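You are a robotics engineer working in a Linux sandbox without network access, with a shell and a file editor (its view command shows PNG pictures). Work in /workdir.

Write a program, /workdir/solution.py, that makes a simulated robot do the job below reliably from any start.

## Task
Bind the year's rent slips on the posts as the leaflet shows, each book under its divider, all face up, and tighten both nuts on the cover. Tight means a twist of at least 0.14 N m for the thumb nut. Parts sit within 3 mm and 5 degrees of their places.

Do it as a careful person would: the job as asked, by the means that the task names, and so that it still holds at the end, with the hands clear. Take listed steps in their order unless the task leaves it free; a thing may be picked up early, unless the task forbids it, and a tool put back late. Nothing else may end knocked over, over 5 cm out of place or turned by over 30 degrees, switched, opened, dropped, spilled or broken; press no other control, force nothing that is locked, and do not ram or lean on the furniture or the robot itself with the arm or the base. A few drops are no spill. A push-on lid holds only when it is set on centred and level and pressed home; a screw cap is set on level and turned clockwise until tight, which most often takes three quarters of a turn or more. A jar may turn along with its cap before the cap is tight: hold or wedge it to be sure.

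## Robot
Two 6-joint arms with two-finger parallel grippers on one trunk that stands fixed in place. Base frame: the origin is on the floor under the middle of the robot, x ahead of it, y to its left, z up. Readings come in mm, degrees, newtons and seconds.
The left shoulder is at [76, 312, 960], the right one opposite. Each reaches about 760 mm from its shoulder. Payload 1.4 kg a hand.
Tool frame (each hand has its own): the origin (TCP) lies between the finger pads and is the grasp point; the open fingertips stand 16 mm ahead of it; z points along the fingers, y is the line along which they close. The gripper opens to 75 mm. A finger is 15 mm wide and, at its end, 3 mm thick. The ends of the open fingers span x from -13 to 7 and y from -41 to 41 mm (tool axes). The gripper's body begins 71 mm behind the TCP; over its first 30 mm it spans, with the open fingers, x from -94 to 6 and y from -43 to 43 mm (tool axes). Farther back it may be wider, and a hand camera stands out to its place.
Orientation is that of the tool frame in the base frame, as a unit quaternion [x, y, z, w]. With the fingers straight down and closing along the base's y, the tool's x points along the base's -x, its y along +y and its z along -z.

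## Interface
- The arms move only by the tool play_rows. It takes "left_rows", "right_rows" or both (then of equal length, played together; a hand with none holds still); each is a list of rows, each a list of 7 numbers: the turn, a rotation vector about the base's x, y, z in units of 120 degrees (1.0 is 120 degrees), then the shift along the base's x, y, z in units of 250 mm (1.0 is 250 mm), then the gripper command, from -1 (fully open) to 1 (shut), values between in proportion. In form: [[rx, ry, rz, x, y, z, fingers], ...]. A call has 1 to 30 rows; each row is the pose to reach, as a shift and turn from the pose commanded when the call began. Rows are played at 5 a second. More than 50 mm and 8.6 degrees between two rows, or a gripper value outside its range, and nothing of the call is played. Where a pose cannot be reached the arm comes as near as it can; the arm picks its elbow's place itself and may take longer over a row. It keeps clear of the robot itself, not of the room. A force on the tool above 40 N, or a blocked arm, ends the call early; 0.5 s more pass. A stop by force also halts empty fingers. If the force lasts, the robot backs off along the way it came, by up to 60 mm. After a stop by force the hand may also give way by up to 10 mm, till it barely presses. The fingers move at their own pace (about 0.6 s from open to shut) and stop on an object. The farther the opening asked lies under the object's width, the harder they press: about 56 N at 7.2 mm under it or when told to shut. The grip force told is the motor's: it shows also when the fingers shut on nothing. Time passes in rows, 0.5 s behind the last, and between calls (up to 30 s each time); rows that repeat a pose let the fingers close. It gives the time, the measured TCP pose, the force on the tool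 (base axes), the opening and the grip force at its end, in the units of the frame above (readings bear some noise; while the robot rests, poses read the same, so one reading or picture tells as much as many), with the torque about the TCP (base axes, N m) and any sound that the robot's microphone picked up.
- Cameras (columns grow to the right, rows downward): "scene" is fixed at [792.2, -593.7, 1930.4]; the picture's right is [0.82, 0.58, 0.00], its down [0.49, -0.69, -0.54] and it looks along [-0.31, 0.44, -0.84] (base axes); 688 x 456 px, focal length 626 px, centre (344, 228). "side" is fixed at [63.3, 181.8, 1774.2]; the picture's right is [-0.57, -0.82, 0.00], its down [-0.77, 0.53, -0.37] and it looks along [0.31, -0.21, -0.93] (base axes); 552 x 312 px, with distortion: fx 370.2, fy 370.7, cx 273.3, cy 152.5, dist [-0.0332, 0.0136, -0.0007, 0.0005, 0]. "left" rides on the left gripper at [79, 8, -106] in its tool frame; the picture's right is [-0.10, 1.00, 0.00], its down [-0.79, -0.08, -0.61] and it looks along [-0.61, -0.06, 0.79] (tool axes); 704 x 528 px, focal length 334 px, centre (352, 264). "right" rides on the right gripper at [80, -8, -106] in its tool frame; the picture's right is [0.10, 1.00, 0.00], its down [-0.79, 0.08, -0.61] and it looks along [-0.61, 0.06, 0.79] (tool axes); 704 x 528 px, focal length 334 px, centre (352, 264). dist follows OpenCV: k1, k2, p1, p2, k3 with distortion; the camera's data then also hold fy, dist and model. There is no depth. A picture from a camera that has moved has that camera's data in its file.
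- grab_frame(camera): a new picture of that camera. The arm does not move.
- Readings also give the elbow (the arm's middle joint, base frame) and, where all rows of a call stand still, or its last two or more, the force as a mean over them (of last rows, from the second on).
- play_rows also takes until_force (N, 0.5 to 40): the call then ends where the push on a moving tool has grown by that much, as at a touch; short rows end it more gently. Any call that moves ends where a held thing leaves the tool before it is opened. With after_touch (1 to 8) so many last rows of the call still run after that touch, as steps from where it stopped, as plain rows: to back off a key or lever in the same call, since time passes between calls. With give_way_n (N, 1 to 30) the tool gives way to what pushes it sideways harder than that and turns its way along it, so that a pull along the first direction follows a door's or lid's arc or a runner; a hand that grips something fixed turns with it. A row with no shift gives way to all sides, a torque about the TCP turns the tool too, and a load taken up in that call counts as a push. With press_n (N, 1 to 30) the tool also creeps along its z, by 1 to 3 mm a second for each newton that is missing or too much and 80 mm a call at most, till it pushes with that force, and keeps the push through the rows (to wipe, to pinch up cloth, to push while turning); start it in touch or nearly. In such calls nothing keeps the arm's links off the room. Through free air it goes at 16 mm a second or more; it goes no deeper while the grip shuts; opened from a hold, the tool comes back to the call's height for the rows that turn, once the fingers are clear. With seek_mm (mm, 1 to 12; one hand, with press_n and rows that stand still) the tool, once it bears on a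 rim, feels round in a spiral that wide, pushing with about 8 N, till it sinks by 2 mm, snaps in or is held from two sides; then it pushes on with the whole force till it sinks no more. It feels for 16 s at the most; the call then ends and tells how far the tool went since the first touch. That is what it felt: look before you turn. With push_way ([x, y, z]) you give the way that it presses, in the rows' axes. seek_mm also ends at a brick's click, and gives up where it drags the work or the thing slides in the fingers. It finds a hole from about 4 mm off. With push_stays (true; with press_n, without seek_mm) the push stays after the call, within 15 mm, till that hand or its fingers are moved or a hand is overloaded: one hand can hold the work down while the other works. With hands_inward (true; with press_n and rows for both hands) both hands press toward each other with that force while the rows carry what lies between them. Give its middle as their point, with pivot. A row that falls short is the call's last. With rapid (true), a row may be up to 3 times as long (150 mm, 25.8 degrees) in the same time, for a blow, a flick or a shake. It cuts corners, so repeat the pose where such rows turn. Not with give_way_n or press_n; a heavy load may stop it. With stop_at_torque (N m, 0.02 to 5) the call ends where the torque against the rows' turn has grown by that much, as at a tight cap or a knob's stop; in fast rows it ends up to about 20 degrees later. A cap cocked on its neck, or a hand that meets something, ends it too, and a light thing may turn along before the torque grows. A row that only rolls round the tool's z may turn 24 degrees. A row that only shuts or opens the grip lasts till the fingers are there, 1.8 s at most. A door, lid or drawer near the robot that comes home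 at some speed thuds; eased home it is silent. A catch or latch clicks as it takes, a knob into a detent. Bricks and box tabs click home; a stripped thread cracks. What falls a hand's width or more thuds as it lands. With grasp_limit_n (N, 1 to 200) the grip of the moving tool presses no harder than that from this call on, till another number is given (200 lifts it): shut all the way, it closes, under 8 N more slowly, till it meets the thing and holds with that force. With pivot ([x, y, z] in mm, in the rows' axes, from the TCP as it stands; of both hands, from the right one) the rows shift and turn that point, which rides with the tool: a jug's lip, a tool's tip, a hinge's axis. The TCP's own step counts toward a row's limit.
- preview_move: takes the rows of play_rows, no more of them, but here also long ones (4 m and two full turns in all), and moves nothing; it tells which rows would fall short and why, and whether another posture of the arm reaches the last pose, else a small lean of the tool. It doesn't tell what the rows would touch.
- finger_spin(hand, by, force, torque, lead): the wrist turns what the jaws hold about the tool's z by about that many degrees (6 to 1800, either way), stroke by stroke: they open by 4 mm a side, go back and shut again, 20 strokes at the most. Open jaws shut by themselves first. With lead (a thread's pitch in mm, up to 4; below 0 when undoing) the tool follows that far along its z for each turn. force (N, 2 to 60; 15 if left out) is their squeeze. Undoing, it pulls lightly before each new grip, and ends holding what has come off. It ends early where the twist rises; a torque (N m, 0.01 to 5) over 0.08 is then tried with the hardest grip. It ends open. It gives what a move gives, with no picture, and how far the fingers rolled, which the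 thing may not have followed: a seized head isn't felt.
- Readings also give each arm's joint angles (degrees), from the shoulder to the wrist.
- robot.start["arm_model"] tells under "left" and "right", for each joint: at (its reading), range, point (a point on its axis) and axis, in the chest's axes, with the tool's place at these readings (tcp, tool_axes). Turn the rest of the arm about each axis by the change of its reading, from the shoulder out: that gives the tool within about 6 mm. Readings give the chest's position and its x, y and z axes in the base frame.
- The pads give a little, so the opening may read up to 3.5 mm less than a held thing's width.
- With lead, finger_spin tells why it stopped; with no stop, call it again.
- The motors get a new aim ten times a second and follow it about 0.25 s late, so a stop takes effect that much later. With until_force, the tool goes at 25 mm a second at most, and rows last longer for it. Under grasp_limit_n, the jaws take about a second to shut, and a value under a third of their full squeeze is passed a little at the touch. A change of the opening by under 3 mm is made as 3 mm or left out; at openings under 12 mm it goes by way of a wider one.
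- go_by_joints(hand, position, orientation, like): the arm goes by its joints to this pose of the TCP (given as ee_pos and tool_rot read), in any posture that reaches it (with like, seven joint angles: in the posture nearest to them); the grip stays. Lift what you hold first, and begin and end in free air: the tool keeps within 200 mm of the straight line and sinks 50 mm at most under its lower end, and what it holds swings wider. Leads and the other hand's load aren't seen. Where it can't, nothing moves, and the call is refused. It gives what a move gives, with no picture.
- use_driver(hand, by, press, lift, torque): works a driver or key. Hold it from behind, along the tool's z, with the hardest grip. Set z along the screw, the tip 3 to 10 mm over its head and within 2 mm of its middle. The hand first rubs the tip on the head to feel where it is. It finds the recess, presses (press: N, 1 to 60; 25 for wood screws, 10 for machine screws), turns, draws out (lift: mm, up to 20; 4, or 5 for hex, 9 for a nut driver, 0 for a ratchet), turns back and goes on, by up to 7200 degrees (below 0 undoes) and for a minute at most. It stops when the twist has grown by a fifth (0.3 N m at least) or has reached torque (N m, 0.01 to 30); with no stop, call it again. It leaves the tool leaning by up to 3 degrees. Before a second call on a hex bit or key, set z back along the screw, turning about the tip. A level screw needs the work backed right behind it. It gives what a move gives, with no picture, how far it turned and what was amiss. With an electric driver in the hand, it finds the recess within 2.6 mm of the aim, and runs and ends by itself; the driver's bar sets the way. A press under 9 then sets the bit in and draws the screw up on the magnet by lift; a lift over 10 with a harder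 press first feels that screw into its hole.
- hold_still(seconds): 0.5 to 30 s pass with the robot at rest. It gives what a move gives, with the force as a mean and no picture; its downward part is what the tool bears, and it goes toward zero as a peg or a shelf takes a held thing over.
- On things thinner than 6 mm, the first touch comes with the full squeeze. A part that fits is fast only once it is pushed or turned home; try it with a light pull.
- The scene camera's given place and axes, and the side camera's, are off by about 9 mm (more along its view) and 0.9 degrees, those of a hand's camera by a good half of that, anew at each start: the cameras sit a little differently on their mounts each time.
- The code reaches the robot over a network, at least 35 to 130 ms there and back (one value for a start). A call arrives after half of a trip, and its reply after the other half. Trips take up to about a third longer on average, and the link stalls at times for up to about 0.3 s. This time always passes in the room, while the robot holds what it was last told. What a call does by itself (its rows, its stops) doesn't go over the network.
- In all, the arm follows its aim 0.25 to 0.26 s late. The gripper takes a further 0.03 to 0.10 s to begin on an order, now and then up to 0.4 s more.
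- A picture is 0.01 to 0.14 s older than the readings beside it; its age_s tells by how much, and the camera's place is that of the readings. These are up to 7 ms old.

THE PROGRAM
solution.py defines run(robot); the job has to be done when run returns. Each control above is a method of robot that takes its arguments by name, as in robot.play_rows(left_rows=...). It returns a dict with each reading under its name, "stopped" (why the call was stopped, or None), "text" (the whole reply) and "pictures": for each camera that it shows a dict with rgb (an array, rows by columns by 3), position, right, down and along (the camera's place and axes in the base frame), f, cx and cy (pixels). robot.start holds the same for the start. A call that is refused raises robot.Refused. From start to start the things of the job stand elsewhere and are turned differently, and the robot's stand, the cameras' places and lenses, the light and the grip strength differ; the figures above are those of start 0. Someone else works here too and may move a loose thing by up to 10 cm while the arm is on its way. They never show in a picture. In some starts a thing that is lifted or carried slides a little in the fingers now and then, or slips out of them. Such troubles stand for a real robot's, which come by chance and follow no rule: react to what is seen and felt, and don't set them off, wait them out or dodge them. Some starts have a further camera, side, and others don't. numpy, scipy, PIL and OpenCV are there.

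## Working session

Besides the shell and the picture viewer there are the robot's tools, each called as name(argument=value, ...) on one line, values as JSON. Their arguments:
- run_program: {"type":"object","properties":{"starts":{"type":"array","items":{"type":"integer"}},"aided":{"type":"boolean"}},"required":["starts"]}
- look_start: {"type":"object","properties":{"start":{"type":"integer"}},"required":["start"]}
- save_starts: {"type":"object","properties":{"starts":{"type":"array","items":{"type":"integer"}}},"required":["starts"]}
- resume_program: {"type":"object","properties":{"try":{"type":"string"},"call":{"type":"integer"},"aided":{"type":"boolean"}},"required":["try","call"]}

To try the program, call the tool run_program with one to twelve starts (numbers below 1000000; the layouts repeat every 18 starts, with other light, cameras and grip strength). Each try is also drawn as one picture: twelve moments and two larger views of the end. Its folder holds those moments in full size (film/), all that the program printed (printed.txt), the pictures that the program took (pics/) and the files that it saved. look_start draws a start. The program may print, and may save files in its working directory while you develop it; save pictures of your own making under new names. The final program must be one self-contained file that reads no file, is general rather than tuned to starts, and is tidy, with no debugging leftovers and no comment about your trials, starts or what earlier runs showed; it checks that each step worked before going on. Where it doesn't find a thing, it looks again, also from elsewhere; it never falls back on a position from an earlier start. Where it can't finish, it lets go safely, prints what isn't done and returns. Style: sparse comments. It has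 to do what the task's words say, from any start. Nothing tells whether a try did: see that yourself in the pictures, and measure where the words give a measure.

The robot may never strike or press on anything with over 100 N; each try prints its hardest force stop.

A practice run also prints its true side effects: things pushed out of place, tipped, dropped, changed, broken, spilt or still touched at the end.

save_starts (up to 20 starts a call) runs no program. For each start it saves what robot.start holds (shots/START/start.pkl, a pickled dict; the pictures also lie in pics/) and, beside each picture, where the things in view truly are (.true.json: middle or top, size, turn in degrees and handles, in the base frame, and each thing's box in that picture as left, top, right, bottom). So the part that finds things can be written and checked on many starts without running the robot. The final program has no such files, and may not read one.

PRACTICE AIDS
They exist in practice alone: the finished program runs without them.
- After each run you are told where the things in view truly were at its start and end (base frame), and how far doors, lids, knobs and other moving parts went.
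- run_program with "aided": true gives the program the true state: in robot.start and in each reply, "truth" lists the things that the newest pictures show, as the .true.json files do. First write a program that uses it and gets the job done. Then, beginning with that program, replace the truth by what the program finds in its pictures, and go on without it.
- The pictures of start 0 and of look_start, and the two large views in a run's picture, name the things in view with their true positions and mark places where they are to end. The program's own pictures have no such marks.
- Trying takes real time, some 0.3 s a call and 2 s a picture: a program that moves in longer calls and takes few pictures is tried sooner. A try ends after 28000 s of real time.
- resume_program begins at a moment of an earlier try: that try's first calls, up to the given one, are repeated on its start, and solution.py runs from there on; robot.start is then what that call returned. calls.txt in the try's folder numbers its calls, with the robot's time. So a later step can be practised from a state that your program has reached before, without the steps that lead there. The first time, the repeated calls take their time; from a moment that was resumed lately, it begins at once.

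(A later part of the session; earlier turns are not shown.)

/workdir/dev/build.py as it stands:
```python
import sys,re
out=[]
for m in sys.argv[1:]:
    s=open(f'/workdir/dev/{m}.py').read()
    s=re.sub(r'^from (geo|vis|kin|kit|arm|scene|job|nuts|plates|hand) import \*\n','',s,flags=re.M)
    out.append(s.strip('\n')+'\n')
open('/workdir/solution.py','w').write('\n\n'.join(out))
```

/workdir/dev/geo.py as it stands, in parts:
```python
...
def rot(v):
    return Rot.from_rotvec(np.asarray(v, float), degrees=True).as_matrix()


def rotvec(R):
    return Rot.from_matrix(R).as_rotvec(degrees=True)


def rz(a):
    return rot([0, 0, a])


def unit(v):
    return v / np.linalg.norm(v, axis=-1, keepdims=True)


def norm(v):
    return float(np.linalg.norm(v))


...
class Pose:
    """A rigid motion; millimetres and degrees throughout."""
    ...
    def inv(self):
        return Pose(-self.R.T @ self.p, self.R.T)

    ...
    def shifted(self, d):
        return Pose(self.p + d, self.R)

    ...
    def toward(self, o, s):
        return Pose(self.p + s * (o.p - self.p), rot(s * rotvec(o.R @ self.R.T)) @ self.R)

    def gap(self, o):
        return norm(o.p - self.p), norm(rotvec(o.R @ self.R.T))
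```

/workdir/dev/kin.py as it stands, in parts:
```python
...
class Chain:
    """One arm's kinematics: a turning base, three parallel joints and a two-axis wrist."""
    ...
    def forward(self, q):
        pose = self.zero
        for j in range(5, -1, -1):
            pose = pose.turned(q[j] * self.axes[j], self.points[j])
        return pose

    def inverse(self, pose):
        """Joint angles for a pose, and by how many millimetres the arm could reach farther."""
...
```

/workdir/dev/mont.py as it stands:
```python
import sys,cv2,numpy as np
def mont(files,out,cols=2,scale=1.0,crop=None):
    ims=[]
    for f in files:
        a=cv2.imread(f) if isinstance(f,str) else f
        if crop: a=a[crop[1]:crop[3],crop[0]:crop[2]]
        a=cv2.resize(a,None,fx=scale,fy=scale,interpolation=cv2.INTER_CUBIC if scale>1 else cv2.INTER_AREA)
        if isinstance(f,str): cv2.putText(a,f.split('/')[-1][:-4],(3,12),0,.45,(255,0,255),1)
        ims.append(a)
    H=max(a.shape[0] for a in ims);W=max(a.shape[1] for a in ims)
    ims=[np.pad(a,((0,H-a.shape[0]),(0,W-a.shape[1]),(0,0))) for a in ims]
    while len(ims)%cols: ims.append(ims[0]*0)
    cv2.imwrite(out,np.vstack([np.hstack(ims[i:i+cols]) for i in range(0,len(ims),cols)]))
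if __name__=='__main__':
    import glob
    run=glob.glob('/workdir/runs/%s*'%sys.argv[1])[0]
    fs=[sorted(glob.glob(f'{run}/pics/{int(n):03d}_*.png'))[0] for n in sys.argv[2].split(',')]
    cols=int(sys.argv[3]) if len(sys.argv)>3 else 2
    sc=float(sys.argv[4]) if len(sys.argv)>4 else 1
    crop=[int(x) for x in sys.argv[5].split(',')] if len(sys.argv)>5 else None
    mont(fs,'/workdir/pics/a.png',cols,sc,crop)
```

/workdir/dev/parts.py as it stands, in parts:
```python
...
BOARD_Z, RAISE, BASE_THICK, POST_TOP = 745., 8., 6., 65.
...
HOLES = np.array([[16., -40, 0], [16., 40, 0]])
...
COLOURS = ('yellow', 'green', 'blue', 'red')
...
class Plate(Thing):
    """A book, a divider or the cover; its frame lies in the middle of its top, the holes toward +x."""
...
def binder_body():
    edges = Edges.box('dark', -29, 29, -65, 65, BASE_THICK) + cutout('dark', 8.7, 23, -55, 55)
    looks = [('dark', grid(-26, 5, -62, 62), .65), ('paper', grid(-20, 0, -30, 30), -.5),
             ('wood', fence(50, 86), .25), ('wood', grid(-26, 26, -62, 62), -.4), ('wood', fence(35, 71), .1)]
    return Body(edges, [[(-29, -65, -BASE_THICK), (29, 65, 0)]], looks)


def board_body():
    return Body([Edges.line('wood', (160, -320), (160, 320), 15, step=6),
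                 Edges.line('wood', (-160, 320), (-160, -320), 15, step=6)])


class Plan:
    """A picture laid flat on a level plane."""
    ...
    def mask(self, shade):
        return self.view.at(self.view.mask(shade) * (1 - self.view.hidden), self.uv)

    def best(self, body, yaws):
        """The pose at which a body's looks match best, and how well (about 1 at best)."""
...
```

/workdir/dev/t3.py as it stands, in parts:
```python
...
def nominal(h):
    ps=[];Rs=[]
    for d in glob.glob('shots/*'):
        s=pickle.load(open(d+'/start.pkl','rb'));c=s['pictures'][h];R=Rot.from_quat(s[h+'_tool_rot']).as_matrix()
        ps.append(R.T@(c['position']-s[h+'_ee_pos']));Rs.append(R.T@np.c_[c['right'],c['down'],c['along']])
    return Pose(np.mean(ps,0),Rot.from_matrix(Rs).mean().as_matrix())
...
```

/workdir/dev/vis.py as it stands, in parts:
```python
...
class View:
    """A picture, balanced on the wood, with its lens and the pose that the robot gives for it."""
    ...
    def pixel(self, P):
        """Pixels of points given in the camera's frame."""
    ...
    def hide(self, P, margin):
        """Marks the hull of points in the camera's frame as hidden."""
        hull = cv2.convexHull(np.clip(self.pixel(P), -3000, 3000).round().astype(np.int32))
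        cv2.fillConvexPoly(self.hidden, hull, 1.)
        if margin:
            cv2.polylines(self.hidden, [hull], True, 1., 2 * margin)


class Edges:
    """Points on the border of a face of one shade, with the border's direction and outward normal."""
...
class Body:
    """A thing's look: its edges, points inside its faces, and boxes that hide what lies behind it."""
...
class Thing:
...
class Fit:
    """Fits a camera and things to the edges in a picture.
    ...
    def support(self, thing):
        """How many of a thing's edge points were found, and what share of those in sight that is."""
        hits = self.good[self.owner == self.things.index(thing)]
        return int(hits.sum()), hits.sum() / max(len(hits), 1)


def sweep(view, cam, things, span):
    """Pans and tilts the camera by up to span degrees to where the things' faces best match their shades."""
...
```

```bash
cd /workdir; cat > dev/hand.py <<'E'
from kin import *
from parts import *

DOWN = np.diag([-1., 1., -1.])
OPEN = 75.
FRICTION = np.array([.3, .9, .5, .35, .42, .33])
SHAKE = np.array([-.72, -1.54, -.83, -.72, .72, .72])
TIPS = np.array([(-5.05, 0, 14.5), (5.64, 0, 16)])
FINGER = np.array([(-46.7, .36, -41.9), (-19.4, .15, -1.6), (-5.05, 0, 14.5), (5.64, .74, 16), (6.43, 2.66, 16),
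                   (6.95, 7.72, -14), (7, 10.94, -21), (7.3, 23.6, -52)])
FINGER_HULLS = ([(7, 0, 16), (7, 3, 16), (-5, 0, 14.5), (7.5, 0, -16), (7.5, 8, -16), (-30, 0, -16)],
                [(7.5, 0, -16), (7.5, 8, -16), (-30, 0, -16), (7.5, 24, -54), (7.5, 24, -70), (6, 0, -70), (-70, 0, -70)])
PALM = [(6, -42, -64), (6, 42, -64), (-10, -50, -100), (-10, 50, -100)]


def facing(yaw, pitch=0.):
    return rz(yaw) @ DOWN @ rot([0, pitch, 0])


def fingers_body(gap):
    P, T, N = [], [], []
    for side in (-1, 1):
        line = (FINGER + [0, gap / 2, 0]) * [1, side, 1]
        for i, n in ((0, 10), (1, 8), (3, 2), (4, 12), (6, 10)):
            P += [line[i] + s * (line[i + 1] - line[i]) for s in (np.arange(n) + .5) / n]
            T += [unit(line[i + 1] - line[i])] * n
            N += [[.7, 0, .7] if i == 3 else [0, side * np.sign(i - 3), 0]] * n
    return Body([Edges('finger', np.array(P), np.array(T), np.array(N, float))])


class Hand:
    """An arm with its gripper and camera. Poses are true ones: the readings, corrected by the latest look."""

    def __init__(self, robot, name):
        self.robot, self.name, self.chain = robot, name, Chain(robot.start, name)
        self.note(robot.start)
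        self.aim, self.opening, self.error = self.read, OPEN, Pose()
        self.mount = self.nominal = self.read.inv @ View(robot.start['pictures'][name]).given
        self.calibrated, self.load, self.held = False, None, None

    def note(self, reply):
        self.read = Pose(reply[self.name + '_ee_pos'], Rot.from_quat(reply[self.name + '_tool_rot']).as_matrix())
        self.gap, self.reply = reply[self.name + '_finger_gap'], reply

    def true(self, read):
        return Pose(read.p + self.error.p, self.error.R @ read.R)

    def as_read(self, pose):
        return Pose(pose.p - self.error.p, self.error.R.T @ pose.R)

    @property
    def pose(self):
        return self.true(self.read)

    @property
    def camera(self):
        return self.pose @ self.mount

    @property
    def q(self):
        return self.chain.inverse(self.read)[0]

    def joints(self, pose):
        return self.chain.inverse(self.as_read(pose))[0]

    def at(self, q):
        return self.true(self.chain.forward(q))

    def slack(self, pose):
        return self.chain.slack(self.as_read(pose))

    def within_reach(self, pose, margin=3.):
        """The pose, drawn toward the arm's foot as far as needed."""
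        inward = unit(np.r_[self.chain.base[:2] - pose.p[:2], 0])
        tries = [pose.shifted(d * inward) for d in range(0, 200, 4)]
        return next((p for p in tries if self.slack(p) >= margin), pose)

    def play(self, aims, **options):
        """Plays commanded poses; tells whether all of them were played."""
        command = float(np.clip(1 - 2 * self.opening / OPEN, -1, 1))
        for i in range(0, len(aims), 30):
            rows = [[*map(float, rotvec(a.R @ self.aim.R.T) / 120), *map(float, (a.p - self.aim.p) / 250), command]
                    for a in aims[i:i + 30]]
            self.note(self.robot.play_rows(**{self.name + '_rows': rows}, **options))
            if self.reply['stopped'] or 'out of reach' in self.reply['text']:
                print('   STOP', self.reply['stopped'], self.reply['text'][:300])
                self.aim = self.read
                return False
            self.aim = aims[i:i + 30][-1]
        return True

    def run(self, qs, **options):
        """Plays commanded joint angles, with rows put in between where a step is too long."""
        aims, last = [], self.aim
        for q in qs:
            q = np.clip(q, self.chain.limits[:, 0] + .3, self.chain.limits[:, 1] - .3)
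            pose = self.chain.forward(q)
            far, turn = last.gap(pose)
            n = int(max(far / 46, turn / 8)) + 1
            aims += [last.toward(pose, (i + 1) / n) for i in range(n)]
            last = pose
        return self.play(aims, **options)

    def follow(self, qs, **options):
        """Moves through joint angles, leading each joint by its friction."""
        last, aims = self.q, []
        lead = np.clip(self.chain.inverse(self.aim)[0] - last, -FRICTION, FRICTION)
        for q in qs:
            lead = np.clip(lead + 5 * (q - last), -FRICTION, FRICTION)
            aims.append(q + lead)
            last = q
        return self.run(aims, **options)

    def glide(self, *goals, step=20., **options):
        """Moves in straight lines, easing into the last goal."""
        poses, last = [], self.pose
        for goal in goals:
            far, turn = last.gap(goal)
            n = int(max(far / step, turn / 6)) + 1
            poses += [last.toward(goal, (i + 1) / n) for i in range(n)]
            last = goal
        poses[-1:] = [(poses[-2] if len(poses) > 1 else self.pose).toward(last, s) for s in (.6, .9, 1.)]
        return self.follow([self.joints(p) for p in poses], **options)

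    def travel(self, goal, floor):
        """Goes by joints, with the fingers above the height floor on the way."""
        qs = [self.q]
        for pose in (self.pose, goal):
            if pose.p[2] < floor - 5:
                qs.append(self.joints(self.within_reach(Pose([*pose.p[:2], floor], pose.R))))
        qs.append(self.joints(goal))
        path = []
        for a, b in zip(qs, qs[1:]):
            dense = np.linspace(a, b, 9)
            poses = [self.chain.forward(q) for q in dense]
            far, turn = 8 * np.max([p.gap(o) for p, o in zip(poses, poses[1:])], 0)
            path += list(np.linspace(a, b, int(max(far / 36, turn / 7)) + 2)[1:])
        before = path[-2] if len(path) > 1 else qs[0]
        return self.follow(path[:-1] + [before + s * (path[-1] - before) for s in (.6, .9, 1.)])

    def settle(self, q, joints=range(6), rows=10):
        """Brings some joints to these angles with a fading to and fro that works them free of their friction."""
        used = np.isin(range(6), joints)
        centre = np.where(used, q, self.chain.inverse(self.aim)[0])
        done = self.run([centre + used * SHAKE * a * (-1) ** i for i, a in enumerate(np.linspace(1, 0, rows))])
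        if done:
            self.aim = self.chain.forward(centre + .6 * used * np.clip(self.q - centre, -1, 1))
        return done

    def grip(self, opening, **options):
        self.opening = opening
        self.play([self.aim] * 2, **options)
        return self.gap

    def look(self):
        """A picture from the hand's camera, with the gripper marked as hidden."""
        view = View(self.robot.grab_frame(camera=self.name)['pictures'][self.name], getattr(self, 'gain', None))
        self.gain, self.read = view.gain, view.given @ self.nominal.inv
        if not self.calibrated and self.gap > 60:
            self.calibrate(view)
        margin, to_cam = 4 if self.calibrated else 30, self.mount.inv
        for side in (-1, 1):
            for hull in FINGER_HULLS:
                view.hide(to_cam((np.array(hull) + [0, self.gap / 2, 0]) * [1, side, 1]), margin)
        view.hide(to_cam(PALM), margin)
        return view

    def calibrate(self, view):
        """Finds how the camera really sits on the hand from the outline of the fingers."""
        body, dark = fingers_body(self.gap), view.mask('finger')
        g = np.arange(-13.5, 13.6, 1.5)
        shifts = np.array([(x, y, z) for x in g for y in g for z in g[::2]])
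        score = -.02 * (shifts ** 2).sum(1)
        for P, weight in ((body.P - 1.5 * body.N, 1), (body.P + 2.5 * body.N, -1)):
            score += weight * view.at(dark, view.pixel(self.nominal.inv(P) - shifts[:, None])).sum(1)
        cam = Pose(self.nominal(shifts[score.argmax()]), self.nominal.R)
        fit = Fit(view, cam, [Thing('fingers', body, Pose())], spread=(4, 4, 4, .3, .3, .3), reaches=(8, 5, 3, 2))
        if fit.share > .6:
            self.mount, self.calibrated = fit.cam, True

    def correct(self, cam):
        tool = cam @ self.mount.inv
        self.error = Pose(tool.p - self.read.p, tool.R @ self.read.R.T)
E
cat > dev/desk.py <<'E'
from hand import *

FLAT = np.array([1., 1., 0, 0, 0, .4])


class Unfinished(Exception):
    pass


class Desk:
    """What is known of the board and the things on it, kept up to date from the pictures."""

    def __init__(self, robot):
        self.robot = robot
        self.hands = [Hand(robot, name) for name in ('left', 'right')]
        self.plates = [Plate(kind, c) for c in COLOURS for kind in ('book', 'divider')] + [Plate('cover', 'dark')]
        self.binder, self.board = Thing('binder', binder_body()), Thing('board', board_body())
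        self.rests, self.stack = [], []

    @property
    def marks(self):
        carried = [h.load for h in self.hands]
        things = [self.binder, self.board, *self.plates, *self.rests]
        return [t for t in things if t.pose is not None and t not in carried]

    def overview(self, pic):
        """Finds what is still missing in a fixed camera's picture."""
        view = View(pic)
        plan = Plan(view, view.given, BOARD_Z + 12)
        missing = [t for t in (self.binder, *self.plates) if t.pose is None]
        for thing in missing:
            score, pose = plan.best(thing.body, range(-8, 9, 4))
            if score > .7:
                thing.pose = pose
                pose.p[2] = BOARD_Z + (BASE_THICK if thing is self.binder else RAISE + thing.thick)
        if self.binder.pose is not None and self.board.pose is None:
            self.board.pose = self.binder.pose @ Pose([-8, 0, -BASE_THICK])
        marks = self.marks
        fit = Fit(view, view.given, marks, 8 * FLAT, (9, 9, 9, .9, .9, .9), reaches=(5, 3, 2))
        for thing in marks:
            thing.pose = fit.poses[thing]

    def observe(self, hand, loose=(), give=.3, span=0):
        """Looks with a hand's camera: finds how its load sits and where the hand truly is."""
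        view = self.view = hand.look()
        self.inhand = None
        if hand.load is not None:
            load = Thing('load', hand.load.body, hand.pose @ hand.held)
            fit = self.inhand = Fit(view, hand.camera, [load], (3, 3, 3, 5, 5, 3), reaches=(24, 12, 6, 3, 2))
            hand.held = hand.pose.inv @ fit.poses[load]
            corners = [(x, y, z) for x in (-27, 27) for y in (-73 if hand.load.kind == 'divider' else -63, 63)
                       for z in (0, -hand.load.thick)]
            view.hide((hand.mount.inv @ hand.held)(corners), 4)
        marks = self.marks
        gives = [FLAT * (0 if t is self.binder else 8 if t in loose else give) for t in marks]
        cam = sweep(view, hand.camera, marks, span) if span else hand.camera
        spread = (25, 25, 10, 5, 5, 4) if span else (5, 5, 5, 1.5, 1.5, 1.5)
        fit = self.fit = Fit(view, cam, marks, gives, spread, reaches=(24, 14, 7, 3, 2) if span else (14, 7, 3, 2))
        if fit.count < 40 or fit.share < .4:
            return None
        hand.correct(fit.cam)
        for thing in marks:
            count, share = fit.support(thing)
            if (thing in loose or give > 1) and count > 25 and share > .5:
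                thing.pose = fit.poses[thing]
        return fit
E
cat > dev/dbg.py <<'E'
import pickle
np.set_printoptions(precision=1,suppress=True,linewidth=200,sign=' ')
SHOT=[0]
def pr(p): return '%s%s'%(p.p,rotvec(p.R))
def snap(desk,tag=''):
    view=desk.view
    im=np.clip(view.img,0,255).astype('u1')[...,::-1].copy()
    im[view.hidden>0]=(im[view.hidden>0]*.75+np.array([40,0,0])).astype('u1')
    for f in (desk.fit,desk.inhand):
      if f is not None and len(f.points):
        for (u,v),g in zip(view.pixel(f.cam.inv(f.points)),f.good): cv2.circle(im,(int(u*8),int(v*8)),6,(255,255,0) if g else (255,0,255),-1,cv2.LINE_AA,3)
    SHOT[0]+=1; cv2.putText(im,'%d %s'%(SHOT[0],tag),(4,520),0,.6,(0,255,255),2)
    cv2.imwrite('d%03d.jpg'%SHOT[0],im)
_observe=Desk.observe
def observe(self,hand,*a,**k):
    r=_observe(self,hand,*a,**k); snap(self)
    f=self.fit
    print('  see%d t=%.0f n=%d sh=%.2f err=%s'%(SHOT[0]+0,hand.reply['time'],f.count,f.share,pr(hand.error)),'' if self.inhand is None else 'held %.2f %s'%(self.inhand.share,pr(hand.held@Pose(R=HELD0[0].T))))
    return r
HELD0=[np.eye(3)]
Desk.observe=observe
E
cat > dev/e3.py <<'E'
def grasp(flip,pitch,lean,along,depth):
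    R=rot([0,-lean,0])@facing(flip,pitch); tips=TIPS@R.T
    return Pose([-tips[:,0].mean(),along-tips[:,1].mean(),-depth-tips[:,2].min()],R)
def run(robot):
    d=Desk(robot); d.overview(robot.start['pictures']['scene']); L,R=d.hands
    print([(t.name,pr(t.pose)) for t in d.marks])
    for h in d.hands: h.travel(Pose([260,460*(1 if h is L else -1),950],DOWN),900)
    B=d.binder.pose
    h=L;h.travel(h.within_reach(B@Pose([0,0,170],facing(-90,0))),900); d.observe(h,give=8,span=12); d.observe(h,give=2); print(h.calibrated,pr(h.nominal.inv@h.mount))
    for plate in d.plates[:2]:
        if plate.kind=='divider':
            h.travel(Pose([260,460,950],DOWN),900); R.error=Pose(h.error.p); h=R
            h.travel(h.within_reach(B@Pose([0,0,170],facing(90,0))),900); d.observe(h,give=2,span=12)
        opts=[grasp(f,p,0,0,7) for p in(-5,-10,0,-15,5,-20,10,-25,-30) for f in(90,-90)]
        g=[g for g in opts if min(h.slack(plate.pose@g),h.slack(B@Pose([0,0,75])@g),h.slack(B@g))>4][0]; HELD0[0]=g.inv.R
        print(plate.name,pr(g))
        h.travel(h.within_reach((plate.pose@g).shifted([0,0,70])),870); d.observe(h,[plate],span=6)
        h.glide((plate.pose@g).shifted([0,0,16])); h.settle(h.joints((plate.pose@g).shifted([0,0,16]))); d.observe(h,[plate])
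        print('off',pr(plate.pose.inv@h.pose@g.inv))
        h.glide(plate.pose@g,step=5); d.observe(h,[plate]); print('off',pr(plate.pose.inv@h.pose@g.inv))
        print('gap',h.grip(0,grasp_limit_n=20),h.reply['text'][:700]); h.load,h.held=plate,h.pose.inv@plate.pose
        d.observe(h); h.glide(h.pose.shifted([0,0,30]),step=8); d.observe(h)
        top=lambda z:B@Pose([0,0,POST_TOP-BASE_THICK+plate.thick+z])
        h.travel(h.within_reach(top(25)@h.held.inv),850); d.observe(h,span=3)
        for k in range(3):
            h.glide(top(6)@h.held.inv,step=6); d.observe(h)
            h.settle(h.joints(top(3)@h.held.inv))
            for i in range(5):
                d.observe(h); q=h.q
                holes=lambda q:(B.inv@h.at(q)@h.held)(HOLES)-HOLES-[0,0,POST_TOP-BASE_THICK+plate.thick]
                e=holes(q); dq=np.eye(6)*.1; J=np.array([(holes(q+x)-e)/.1 for x in dq])
                down=J[1].mean(0); entry=lambda e:(e-down*e[:,2].mean()/down[2])[:,:2]
                print('e',e.ravel(),'entry',entry(e).ravel())
                if np.linalg.norm(entry(e),axis=1).max()<.55: break
                A=np.array([entry(J[j]).ravel() for j in(3,4,5)]).T
                x=np.linalg.lstsq(A,-entry(e).ravel(),rcond=None)[0]
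                h.settle(q+np.r_[0,0,0,x],(3,4,5),8); print('  want',x*10,'got',(h.q-q)*10)
            q=h.q; z0=h.pose.p[2]; dq=-(e[:,2].mean()+6)/down[2]; qa=h.chain.inverse(h.aim)[0]
            h.run([np.r_[qa[0],q[1]+FRICTION[1]*np.sign(dq)+dq*s,qa[2:]] for s in np.linspace(0,1,8)])
            print('dz',h.pose.p[2]-z0,'dq',(h.q-q)*10,h.reply[h.name+'_wrist_force']); d.observe(h); print('after',holes(h.q).ravel())
            if k<2: h.glide(top(14)@h.held.inv,step=4)
        level=sum(p.thick for p in d.stack)+plate.thick
        h.glide(B@Pose([0,0,level+3])@h.held.inv,step=8); d.observe(h); print('low',pr(B.inv@h.pose@h.held),h.reply[h.name+'_wrist_force'])
        h.grip(70); h.load=None; plate.pose=B@Pose([0,0,level]); d.stack.append(plate)
        h.glide(h.pose.shifted([0,0,90])); d.observe(h,[plate]); print('final',pr(B.inv@plate.pose)); h.grip(75)
    h.travel(h.within_reach(Pose([320,-200,850],facing(90,0))),850); d.observe(h,span=5)
    h.travel(h.within_reach(Pose([320,-250,800],facing(20,-10))),800); d.observe(h,span=5)
E
sed -i 's/(geo|vis|kin|kit|arm|scene|job|nuts|plates|hand)/(geo|vis|kin|kit|parts|desk|job|nuts|plates|hand)/' dev/build.py
cat > dev/dm.py <<'E'
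import sys,glob; sys.path.insert(0,'/workdir/dev')
from mont import mont
run=sorted(glob.glob('/workdir/runs/%s*'%sys.argv[1]))[0]
a=sys.argv+[None]*3
mont([f'{run}/d{int(n):03d}.jpg' for n in a[2].split(',')],'/workdir/pics/a.png',int(a[3] or 2),float(a[4] or 1),a[5] and [int(x) for x in a[5].split(',')])
E
python3 dev/build.py geo kin vis parts hand desk dbg e3; python3 -c "import solution"
```

```text
(no output)
```

run_program(starts=[6])

```text
start 6: the program ran to its end; ended at 178 s after 133 calls; force stops 0; side effects: none; picture: runs/007_start6/film.png
truly, at the start (base frame, mm): yellow slip book middle [537.0, 175.0, 757.0], turned -88.0 degrees; yellow divider middle [321.0, -300.0, 754.0], turned -91.0 degrees; green slip book middle [321.0, 19.0, 757.0], turned -92.0 degrees; green divider middle [537.0, -300.0, 754.0], turned -88.0 degrees; blue slip book middle [321.0, -139.0, 757.0], turned -89.0 degrees; blue divider middle [429.0, 170.0, 754.0], turned -92.0 degrees; red slip book middle [429.0, -295.0, 757.0], turned -91.0 degrees; red divider middle [321.0, 170.0, 754.0], turned -89.0 degrees; binder cover middle [541.0, 10.0, 755.0], turned -90.0 degrees; thumb nut middle [377.0, -112.0, 751.0], turned -21.0 degrees; thumb nut middle [560.0, -121.0, 751.0], turned -173.0 degrees; post binder middle [437.0, -60.0, 777.0], turned -90.0 degrees; binder work board middle [429.0, -60.0, 741.0], turned -90.0 degrees
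truly, at the end (base frame, mm): yellow slip book middle [438.0, -61.0, 755.0], turned -90.0 degrees; yellow divider middle [439.0, -64.0, 785.0], turned -91.0 degrees; green slip book middle [321.0, 19.0, 757.0], turned -92.0 degrees; green divider middle [537.0, -300.0, 754.0], turned -88.0 degrees; blue slip book middle [321.0, -139.0, 757.0], turned -89.0 degrees; blue divider middle [429.0, 170.0, 754.0], turned -92.0 degrees; red slip book middle [429.0, -295.0, 757.0], turned -91.0 degrees; red divider middle [321.0, 170.0, 754.0], turned -89.0 degrees; binder cover middle [541.0, 10.0, 755.0], turned -90.0 degrees; thumb nut middle [377.0, -112.0, 751.0], turned -21.0 degrees; thumb nut middle [560.0, -121.0, 751.0], turned -173.0 degrees; binder work board middle [429.0, -60.0, 741.0], turned -90.0 degrees; post binder middle [437.0, -61.0, 777.0], turned -90.0 degrees
  -3.3 -0.7 -3.6]
  want [-5.5 -7.8 -1.9] got [ 0.4  0.1 -0.3 -2.2 -4.3 -1.8]
  see47 t=140 n=504 sh=0.93 err=[10.2  6.4 -0.8][-1.9  0.5  0.3] held 0.73 [17.5 -0.2  2.5][  5.1 -12.9   3.8]
e [-1.2 -2.1 -1.4  0.8 -3.2 11.4] entry [-2.5 -3.1 -0.4 -4.2]
  want [ -3.5  -8.8 -15.4] got [  0.9   1.1  -2.   -0.1  -6.4 -15.4]
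dz -1.3999999999999773 dq [-1.4  1.7  0.1 -1.5 -1.2 -0.6] [0.7, 0.7, 5.4]
  see48 t=144 n=518 sh=0.93 err=[ 10.1   6.5   0.3][-1.9  0.4  0.3] held 0.77 [ 20.1   0.3   3. ][  6.7 -16.1   5. ]
after [-0.1 -2.1 -5.5  1.4 -4.2 12.7]
  see49 t=147 n=473 sh=0.92 err=[11.7  6.6 -0.1][-1.7  0.2  0.3] held 0.70 [19.2 -0.4  2.1][  6.2 -16.7   4.3]
  see50 t=150 n=483 sh=0.93 err=[ 11.5   7.    0. ][-1.7  0.2  0.5] held 0.68 [14.8 -0.8  2.7][  5.6 -18.4   3. ]
e [  7.    9.6   6.4   4.5   9.5  10.4] entry [ 5.   7.9  2.6  7.7]
  want [ 12.9  14.6  20.5] got [-0.8  5.6 -9.4  8.2  6.9 21.3]
  see51 t=152 n=468 sh=0.93 err=[10.9  7.7 -0.3][-1.6  0.3  0.5] held 0.74 [12.6 -0.8  2.9][  5.2 -17.6   2.3]
e [ 3.9  9.4  7.5  3.3  9.4  9.2] entry [ 2.   7.6  1.3  7.6]
  want [ 11.9  17.5   7.8] got [ 1.8 -3.8 12.5  0.8 14.   8.4]
  see52 t=155 n=451 sh=0.94 err=[ 11.7   7.5   0.2][-1.5  0.2  0.4] held 0.76 [ 7.8 -0.5  4.2][  4.4 -17.2   1.4]
e [ 2.2  8.5  7.3  1.   8.5  6.2] entry [ 0.6  7.1 -0.7  7.1]
  want [  7.2  20.5  13.4] got [-0.7  2.9 -1.9 -2.4 16.  14.6]
  see53 t=157 n=438 sh=0.95 err=[11.1  8.1 -0. ][-1.5  0.2  0.5] held 0.80 [ 5.2 -0.5  4.2][  3.9 -17.2   0.6]
e [ 4.2  8.3  7.3  3.5  8.3  4.5] entry [ 2.8  7.1  2.1  7. ]
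  want [ 12.9  14.    8. ] got [  1.1 -10.8  26.8   4.8  13.3   8. ]
  see54 t=159 n=435 sh=0.95 err=[11.5  7.5 -0.1][-1.6  0.3  0.4] held 0.82 [-0.5  0.   5.8][  2.9 -17.3  -0.4]
e [-2.1  4.2  6.8 -3.5  4.   0.7] entry [-3.   3.4 -4.4  3.2]
  want [-4.4 18.9 13.5] got [ -0.9  13.1 -22.9  -0.3  16.8  15.9]
dz -3.6000000000000227 dq [ 0.6  1.1  7.7 -4.3  1.3 -0.5] [-5.4, -3.4, 3.9]
  see55 t=164 n=420 sh=0.96 err=[ 11.6   8.1   1.2][-1.5  0.2  0.4] held 0.73 [-0.6  0.1  6.1][  3.4 -21.6  -0.4]
after [ 2.8  3.2  1.3  3.2  3.2  0. ]
  see56 t=166 n=413 sh=0.95 err=[ 11.    7.3   4.5][-1.9  0.1  0.5] held 0.77 [-0.4  0.1  5.6][  4.4 -22.7  -0.1]
low [  2.9   2.2  60.2][ 0.2 -4.   0.1] [0.1, 5.0, 15.6]
  see57 t=170 n=446 sh=0.84 err=[10.   7.1 -1.5][-1.7  0.4  0.3] 
final [  2.2   0.1  11. ][ 0.   0.   0.1]
  see58 t=174 n=627 sh=0.91 err=[ 7.1  8.2 -0.2][-1.5  0.5  0.3] 
  see59 t=177 n=494 sh=0.80 err=[ 6.8  8.8  0.5][-0.8  1.1  0.5]
```

```bash
cd /workdir; head -c 9000 runs/007_start6/printed.txt | cut -c1-420; python3 dev/dm.py 007 2,5,6,7,9,11 2 1
```

```text
[('binder', '[443.8 -50.2 751. ][ 0.   0.  -0.3]'), ('board', '[432.7 -50.5 745. ][ 0.   0.  -0.2]'), ('yellow book', '[ 545.9  183.3  761. ][ 0.   0.   1.7]'), ('yellow divider', '[ 323.9 -285.4  756. ][ 0.   0.  -1.2]'), ('green book', '[ 326.2   30.8  761. ][ 0.   0.  -2.3]'), ('green divider', '[ 543.7 -286.7  756. ][ 0.   0.   1.8]'), ('blue book', '[ 325.5 -128.6  761. ][ 0.   0.   0.6]'), ('blue divider', '[ 4
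  see1 t=12 n=1027 sh=0.90 err=[ 6.2  5.  -1.5][-0.5 -2.  -0.8] 
  see2 t=12 n=1029 sh=0.90 err=[ 6.4  5.  -1.4][-0.5 -2.  -0.8] 
True [-1.4  1.6 -0.1][ 0.3  0.1  0.4]
yellow book [-0.   3.7  9.9][119.3 119.3 -15.7]
  see3 t=16 n=767 sh=0.70 err=[ 9.3  8.5  1.7][ 0.1 -2.  -1. ] 
  see4 t=20 n=581 sh=0.72 err=[ 9.3  9.6  1.5][ 0.1 -2.2 -0.9] 
off [-0.8  1.2 15. ][-0.   0.   0.2]
  see5 t=22 n=533 sh=0.77 err=[  9.4  11.    1.8][ 0.1 -2.2 -0.7] 
off [-0.6  0.9  0. ][ 0.1  0.2  0. ]
gap 53.4 time: 24.6
left_ee_pos: [534.0, 179.1, 766.1]
left_tool_rot: [0.684, 0.718, -0.105, 0.079]
left_wrist_force: [-1.2, 0.6, 1.4]
left_mean force: [-0.6, 0.38, 0.9]
left_torque: [-0.01, 0.05, 0.01]
left_finger_gap: 53.4
left_gripper_force: 17.2
left_joint angles: [14.1, 61.6, 0.0, 59.1, 57.3, 75.1, -72.9]
left_elbow: [304.9, 239.1, 1085.0]
right_ee_pos: [258.9, -461.2, 951.2]
right_tool_rot: [0.003, 1.0, -0.004, -0.003]
right_wrist_force: [3.7, 1.1, 0.6]
right_mean force: [3.13, -1.03, 1.09]
right_torque: [-0.02, 0.03, -0.04]
right_finger_gap: 75.0
right_gripper_force: 0.2
right_joint angles: [-33.3, 4.7, 0.0, 106.3, 69.0, 90.6, -33.0]
right_elbow: [95.0, -323.0, 1223.0]
left joints allow a turn
  see6 t=25 n=330 sh=0.71 err=[  9.3  11.2   2.4][ 0.2 -2.3 -0.8] held 0.91 [-2.1  0.1  7.4][-0.2 -0.1  0.4]
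  see7 t=26 n=410 sh=0.74 err=[  8.8  11.    1.5][ 0.2 -2.3 -0.7] held 0.92 [-2.1  0.   7.4][-0.3 -0.2  0.4]
  see8 t=30 n=541 sh=0.90 err=[ 7.3  7.3 -1. ][-0.3 -2.2 -0.8] held 0.91 [-2.1  0.1  7.4][-0.3 -0.1  0.4]
  see9 t=31 n=575 sh=0.92 err=[ 5.8  5.6 -0.9][-0.2 -2.2 -1.1] held 0.92 [-2.1  0.1  7.5][-0.3 -0.1  0.4]
  see10 t=34 n=576 sh=0.90 err=[ 7.1  6.9 -1.1][-0.1 -2.2 -1. ] held 0.93 [-2.1  0.   7.5][-0.3 -0.9  0.4]
e [-0.3  1.2  0.7 -0.2  1.2  0. ] entry [-0.4  1.3 -0.3  1.3]
  want [-2.7 -2.3  0.8] got [-0.5  2.3 -8.8  1.6 -1.2  0.3]
  see11 t=36 n=562 sh=0.90 err=[ 6.3  7.  -1.3][-0.2 -2.2 -1. ] held 0.93 [-2.1  0.   7.5][-0.3 -0.8  0.4]
e [ 1.3 -0.8  3.2  1.4 -0.8  1.8] entry [ 0.8 -0.4  0.9 -0.4]
  want [ 2.  -0.9  0.7] got [-0.2 -0.7 -0.8  4.7 -1.2  1.6]
  see12 t=39 n=576 sh=0.91 err=[ 6.7  7.1 -1.3][-0.1 -2.2 -1. ] held 0.93 [-2.1  0.   7.4][-0.3 -0.4  0.4]
e [ 0.6 -0.3  3.9  0.5 -0.3  3.4] entry [-0.1  0.4 -0.3  0.4]
dz -12.626756938404355 dq [ -0.9   4.8  19.2 -15.    0.5  -0.5] [1.8, -1.8, 1.7]
  see13 t=41 n=588 sh=0.90 err=[ 6.8  6.2 -1. ][-0.2 -2.3 -1.1] held 0.93 [-2.2  0.   7.5][-0.3 -0.5  0.4]
after [-0.8  1.  -8.8 -0.8  1.  -8.7]
  see14 t=44 n=542 sh=0.84 err=[ 7.8  7.4 -2. ][-0.  -2.1 -1. ] held 0.93 [-2.2  0.   7.5][-0.3 -0.4  0.4]
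  see15 t=47 n=555 sh=0.87 err=[ 6.9  6.9 -1.4][-0.1 -2.2 -1.1] held 0.93 [-2.2  0.   7.2][-0.8 -0.3  0.4]
e [-0.3 -0.9  1.1 -0.  -0.9  1.1] entry [-0.5 -0.7 -0.3 -0.7]
  want [ 0.3  2.6  1.1] got [ 0.2 -2.1  2.7 -3.6  2.4  0. ]
  see16 t=50 n=563 sh=0.89 err=[ 7.4  7.2 -1.4][-0.1 -2.2 -1. ] held 0.92 [-2.2  0.   7.2][-0.8 -0.3  0.4]
e [ 1.2 -1.3  2.2  1.4 -1.3  2.1] entry [ 0.8 -0.9  1.  -0.9]
  want [ 2.8  0.3  1.4] got [-0.6 -0.4  3.1 -1.3  1.3  2.6]
  see17 t=52 n=541 sh=0.84 err=[ 7.   7.3 -1.4][-0.1 -2.2 -1. ] held 0.93 [-2.2  0.   7.2][-0.8 -0.4  0.4]
e [ 1.  -0.2  1.   0.8 -0.2  1.3] entry [ 0.8 -0.   0.6 -0. ]
  want [ 1.4 -1.6 -1.5] got [-1.3 -1.4 -5.6  6.8 -2.  -1.2]
  see18 t=54 n=555 sh=0.88 err=[ 7.   6.8 -1.7][-0.1 -2.2 -1. ] held 0.93 [-2.2  0.   7.2][-0.8 -0.4  0.4]
e [ 0.6 -0.9  4.2  0.7 -0.9  4.2] entry [-0.2 -0.1 -0.1 -0.1]
dz -10.687030952698251 dq [-0.2  6.8 10.9 -8.6  0.6  1.1] [1.9, -0.5, -0.2]
  see19 t=56 n=587 sh=0.89 err=[ 7.   6.6 -1.4][-0.2 -2.3 -1. ] held 0.90 [-2.2  0.   7.2][-0.7 -0.6  0.4]
after [-1.1  0.6 -6.6 -1.   0.6 -6. ]
  see20 t=60 n=563 sh=0.89 err=[ 6.1  6.  -1.9][-0.  -2.2 -1.1] held 0.92 [-2.2  0.   7.2][-0.8 -0.5  0.4]
  see21 t=63 n=555 sh=0.88 err=[ 6.4  6.1 -1.5][-0.1 -2.2 -1.1] held 0.92 [-2.2  0.   7.2][-0.8 -0.5  0.4]
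e [ 0.2 -0.7  4.2  0.3 -0.7  3.8] entry [-0.6  0.1 -0.4  0.1]
  want [-1.2  1.1  1. ] got [ -0.3   2.7 -11.3   5.9   0.3   0.1]
  see22 t=65 n=564 sh=0.91 err=[ 6.4  6.  -1.4][-0.1 -2.2 -1.1] held 0.92 [-2.2  0.   7.2][-0.8 -0.5  0.4]
e [ 1.6 -1.8  7.5  1.9 -1.8  6.8] entry [ 0.3 -0.5  0.6 -0.5]
  want [ 1.2  0.5  2.1] got [-0.2  0.4  5.7 -1.1  1.7  2.3]
  see23 t=67 n=546 sh=0.86 err=[ 6.3  5.9 -1.3][-0.1 -2.2 -1.1] held 0.93 [-2.2  0.   7.2][-0.8 -0.5  0.4]
e [ 0.5 -0.3  4.6  0.6 -0.3  4.6] entry [-0.4  0.5 -0.3  0.5]
  want [-1.4 -0.4  0.8] got [  0.3   0.8 -10.1   6.3   0.1   0.1]
  see24 t=70 n=558 sh=0.90 err=[ 6.5  6.3 -1.3][-0.1 -2.2 -1.1] held 0.92 [-2.2  0.   7.2][-0.8 -0.5  0.4]
e [ 1.6 -1.2  8.9  1.6 -1.2  8.4] entry [-0.1  0.3 -0.1  0.3]
dz -18.133395634669114 dq [ -0.5  13.7  14.2 -12.5   1.3  -0. ] [-0.3, 0.7, 0.0]
  see25 t=72 n=584 sh=0.90 err=[ 6.6  5.7 -1.2][-0.2 -2.3 -1.1] held 0.93 [-2.2  0.   7.2][-0.8 -0.6  0.4]
after [ -0.8   1.1 -10.2  -0.8   1.1  -9.4]
  see26 t=74 n=576 sh=0.90 err=[ 6.7  7.3  0.7][-0.3 -2.4 -1. ] held 0.93 [-2.6 -0.2  5.6][-4.1 -0.3  1.3]
low [  0.4   0.   54.1][-0.2 -4.1  0.2] [1.9, -1.3, 15.8]
  see27 t=78 n=691 sh=0.74 err=[ 7.5  4.1 -0.5][-0.1 -2.2 -1. ] 
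final [ 0.  0.  8.][ 0.  0.  0.]
  see28 t=89 n=744 sh=0.75 err=[11.   6.3 -0.1][-1.6  0.5  0.1] 
yellow divider [-0.  -1.   9.4][-124.7  124.7    5.4]
  see29 t=92 n=729 sh=0.97 err=[  5.9  10.1   0.8][-0.8  0.9  0.2] 
  see30 t=97 n=455 sh=0.85 err=[ 6.2  9.5  0.7][-0.7  1.1  0. ] 
off [-0.6 -1.  16.1][ 0.   0.2 -0.1]
  see31 t=98 n=382 sh=0.76 err=[ 6.7  8.8  1. ][-0.6  1.1 -0. ] 
off [-2.5 -1.  -2.2][-0.1  0.8 -0. ]
gap 53.4 time: 101.2
left_ee_pos: [256.4, 453.7, 952.9]
left_tool_rot: [-0.008, 1.0, 0.009, -0.013]
left_wrist_force: [3.2, 1.0, 1.3]
left_mean force: [3.02, 1.03, 1.09]
left_torque: [-0.03, -0.02, -0.01]
left_finger_gap: 74.5
left_gripper_force: 0.0
left_joint angles: [-31.8, 4.1, 0.0, 106.9, 69.9, 91.6, -30.9]
left_elbow: [93.0, 319.9, 1222.9]
right_ee_pos: [317.1, -294.7, 761.4]
right_tool_rot: [-0.699, 0.714, 0.03, 0.037]
right_wrist_force: [1.2, 0.3, 1.3]
right_mean force: [0.28, -0.77, 1.16]
right_torque: [0.08, -0.01, 0.04]
right_finger_gap: 53.4
right_gripper_force: 16.9
right_joint angles: [7.3, 19.5, 0.0, 138.2, 21.1, 84.6, -81.4]
right_elbow: [167.1, -286.3, 1209.1]
right joints allow a tu
  see32 t=101 n=325 sh=0.76 err=[ 6.8  9.   0. ][-0.5  1.   0.1] held 0.94 [-1.4  0.1  6.5][ 0.5 -0.1 -0.1]
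  see33 t=103 n=447 sh=0.88 err=[ 6.   9.3 -0.5][-0.7  0.9  0.1] held 0.95 [-0.7  0.   6.2][ 0.7 -0.3 -0. ]
  see34 t=106 n=539 sh=0.93 err=[10.   5.  -0.5][-1.8  0.7  0.1] held 0.85 [ 0.3  0.1  5.9][ 1.  -0.7  0. ]
  see35 t=108 n=507 sh=0.93 err=[10.3  4.6 -0.4][-1.9  0.6  0.1] held 0.76 [ 3.2 -0.3  4.8][ 1.2 -1.7  0.5]
  see36 t=111 n=501 sh=0.93 err=[10.1  5.2 -0.7][-1.9  0.6  0.2] held 0.76 [ 5.7 -0.4  4. ][ 1.6 -3.4  1. ]
e [-0.8 -3.   1.9 -0.2 -3.   4.7] entry [-1.7 -3.6 -1.1 -3.7]
  want [-6.4 -7.4 -3.9] got [ 0.8  0.5 -3.3 -4.8 -5.3 -2.8]
  see37 t=113 n=512 sh=0.93 err=[10.3  5.  -0.9][-1.9  0.6  0.1] held 0.71 [ 9.2 -0.8  2.5][ 1.9 -4.6  1.4]
e [ 1.6 -3.   2.1  2.3 -3.2  7.7] entry [ 0.3 -4.   1.1 -4.2]
  want [ -2.4 -12.8  -5.6] got [  0.3   1.3  -4.1   0.5 -11.6  -5.4]
  see38 t=116 n=533 sh=0.95 err=[10.4  4.7 -1. ][-1.9  0.6  0.1] held 0.71 [12.3 -0.3  3.1][ 3.  -7.3  2.5]
e [ 0.3 -2.6 -1.5  1.8 -3.3  9.5] entry [-0.7 -3.3  0.8 -4.1]
  want [ -2.  -11.1 -10.8] got [ -0.3  -0.3   0.7  -0.1  -4.9 -10.5]
  see39 t=118 n=536 sh=0.93 err=[10.3  4.6 -0.9][-2.   0.6  0.2] held 0.72 [13.2 -0.1  3.3][ 3.5 -7.8  2.9]
e [ 0.4 -2.4 -2.5  1.  -3.3  9.5] entry [-0.5 -3.1  0.1 -4. ]
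  want [-3.7 -9.4 -4.4] got [ 0.8  0.5 -1.6 -0.8 -3.3 -3.9]
  see40 t=120 n=563 sh=0.93 err=[10.5  4.3 -0.9][-2.   0.5  0.1] held 0.68 [14.5 -0.5  2. ][ 3.4 -7.1  2.8]
e [ 1.6 -2.3 -1.4  1.5 -3.1 10.4] entry [ 0.4 -3.1  0.3 -4. ]
  want [ -3.7 -10.1   0.3] got [  0.   -0.6  -2.6  -3.5 -12.    0.8]
dz -3.099999999999909 dq [ 0.4  5.9 -3.4  0.  -0.8 -1.4] [-3.4, -2.5, 3.8]
  see41 t=125 n=561 sh=0.93 err=[10.9  4.4 -0. ][-1.9  0.4  0.1] held 0.67 [14.2 -0.7  1. ][ 2.8 -3.7  2.5]
after [ 2.6  3.4 -0.9  2.   2.9  8. ]
  see42 t=128 n=526 sh=0.93 err=[10.8  4.9 -0.2][-1.8  0.5  0.1] held 0.64 [13.4 -1.1  0.5][ 2.6 -3.5  2. ]
  see43 t=130 n=509 sh=0.93 err=[10.3  5.8 -0.8][-1.9  0.5  0.3] held 0.62 [12.1 -1.1  1.2][ 2.6 -5.5  1.8]
e [ 4.   8.9  2.9  3.2  8.7  7.6] entry [ 2.7  7.8  1.9  7.7]
  want [ 13.   16.4   5.4] got [
```

View /workdir/pics/a.png

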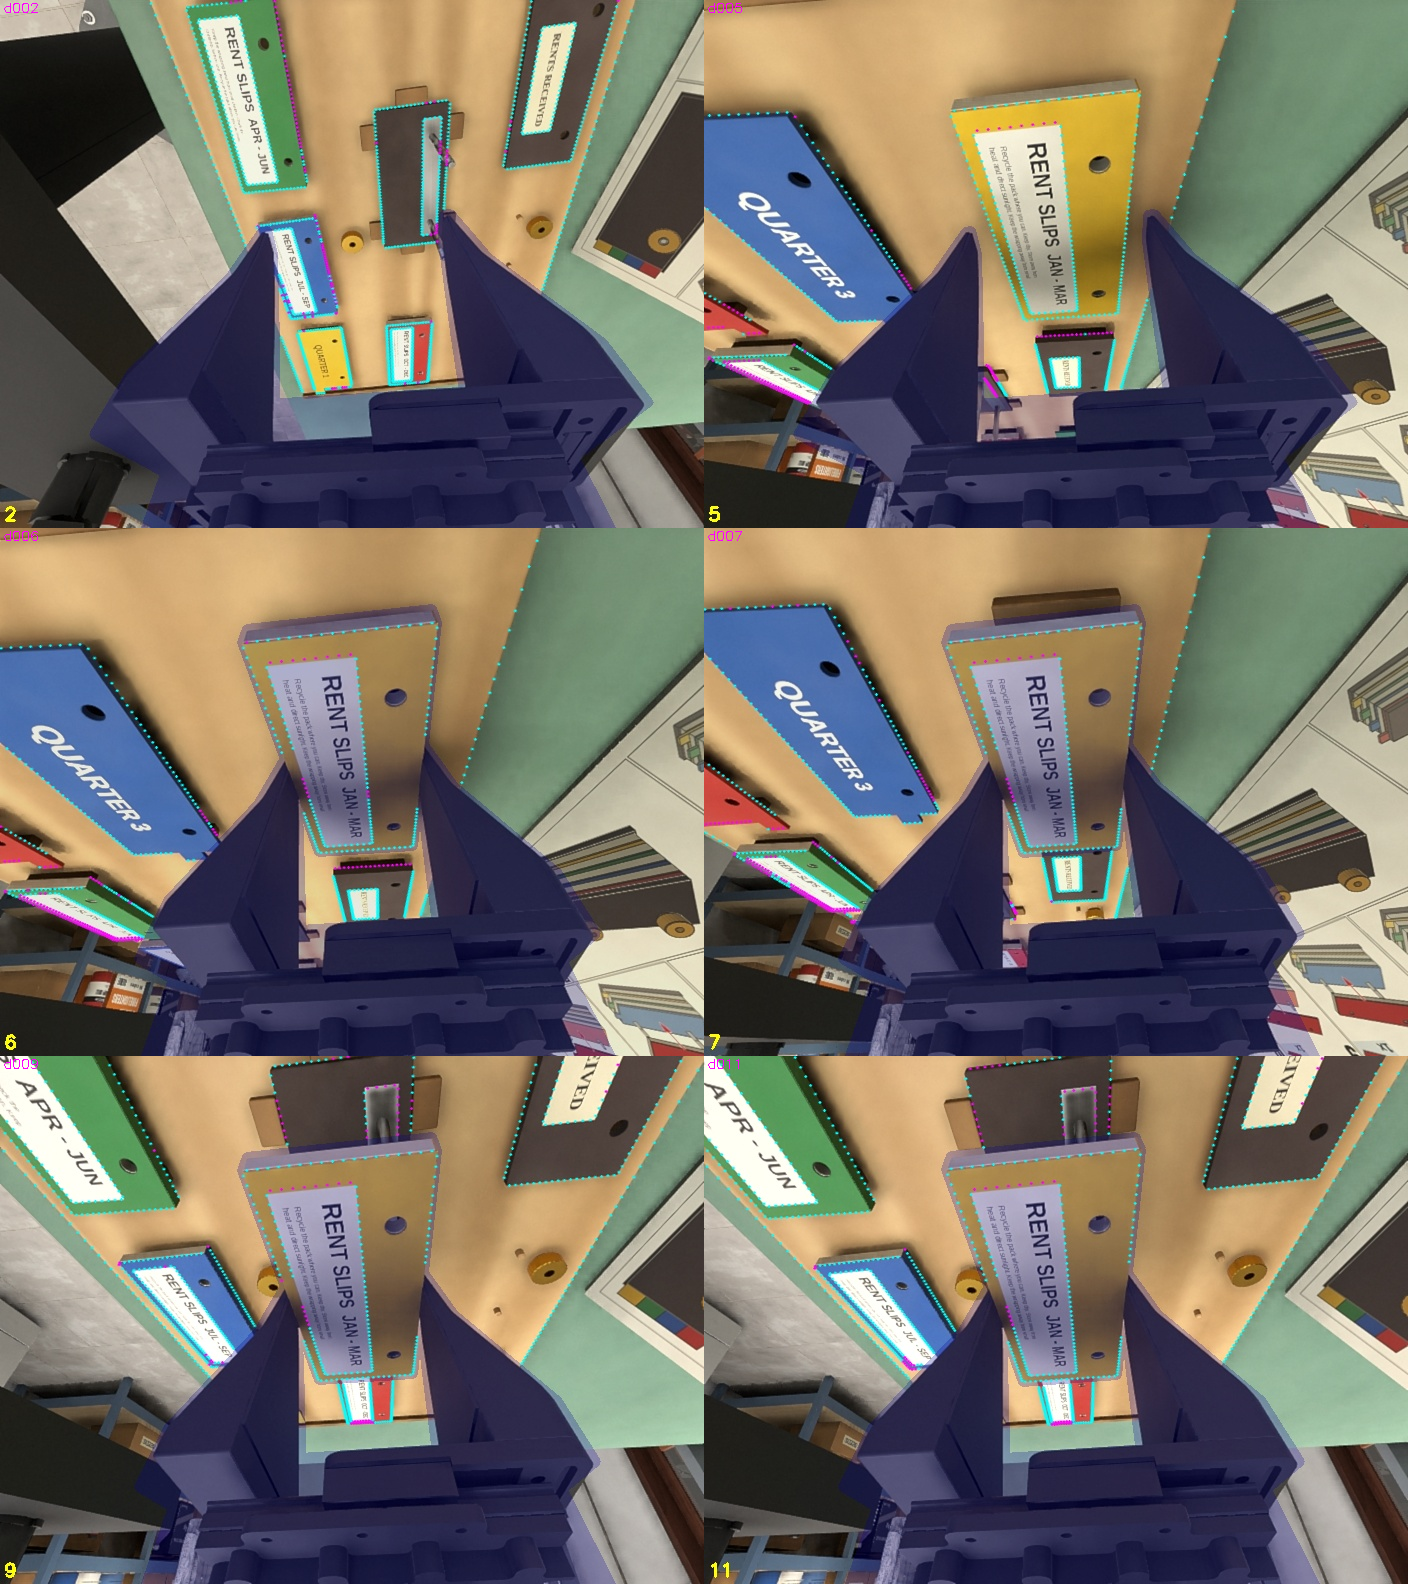

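```bash
cd /workdir; python3 dev/dm.py 007 33,36,40,57,58,59 2 1
```

```text
(no output)
```

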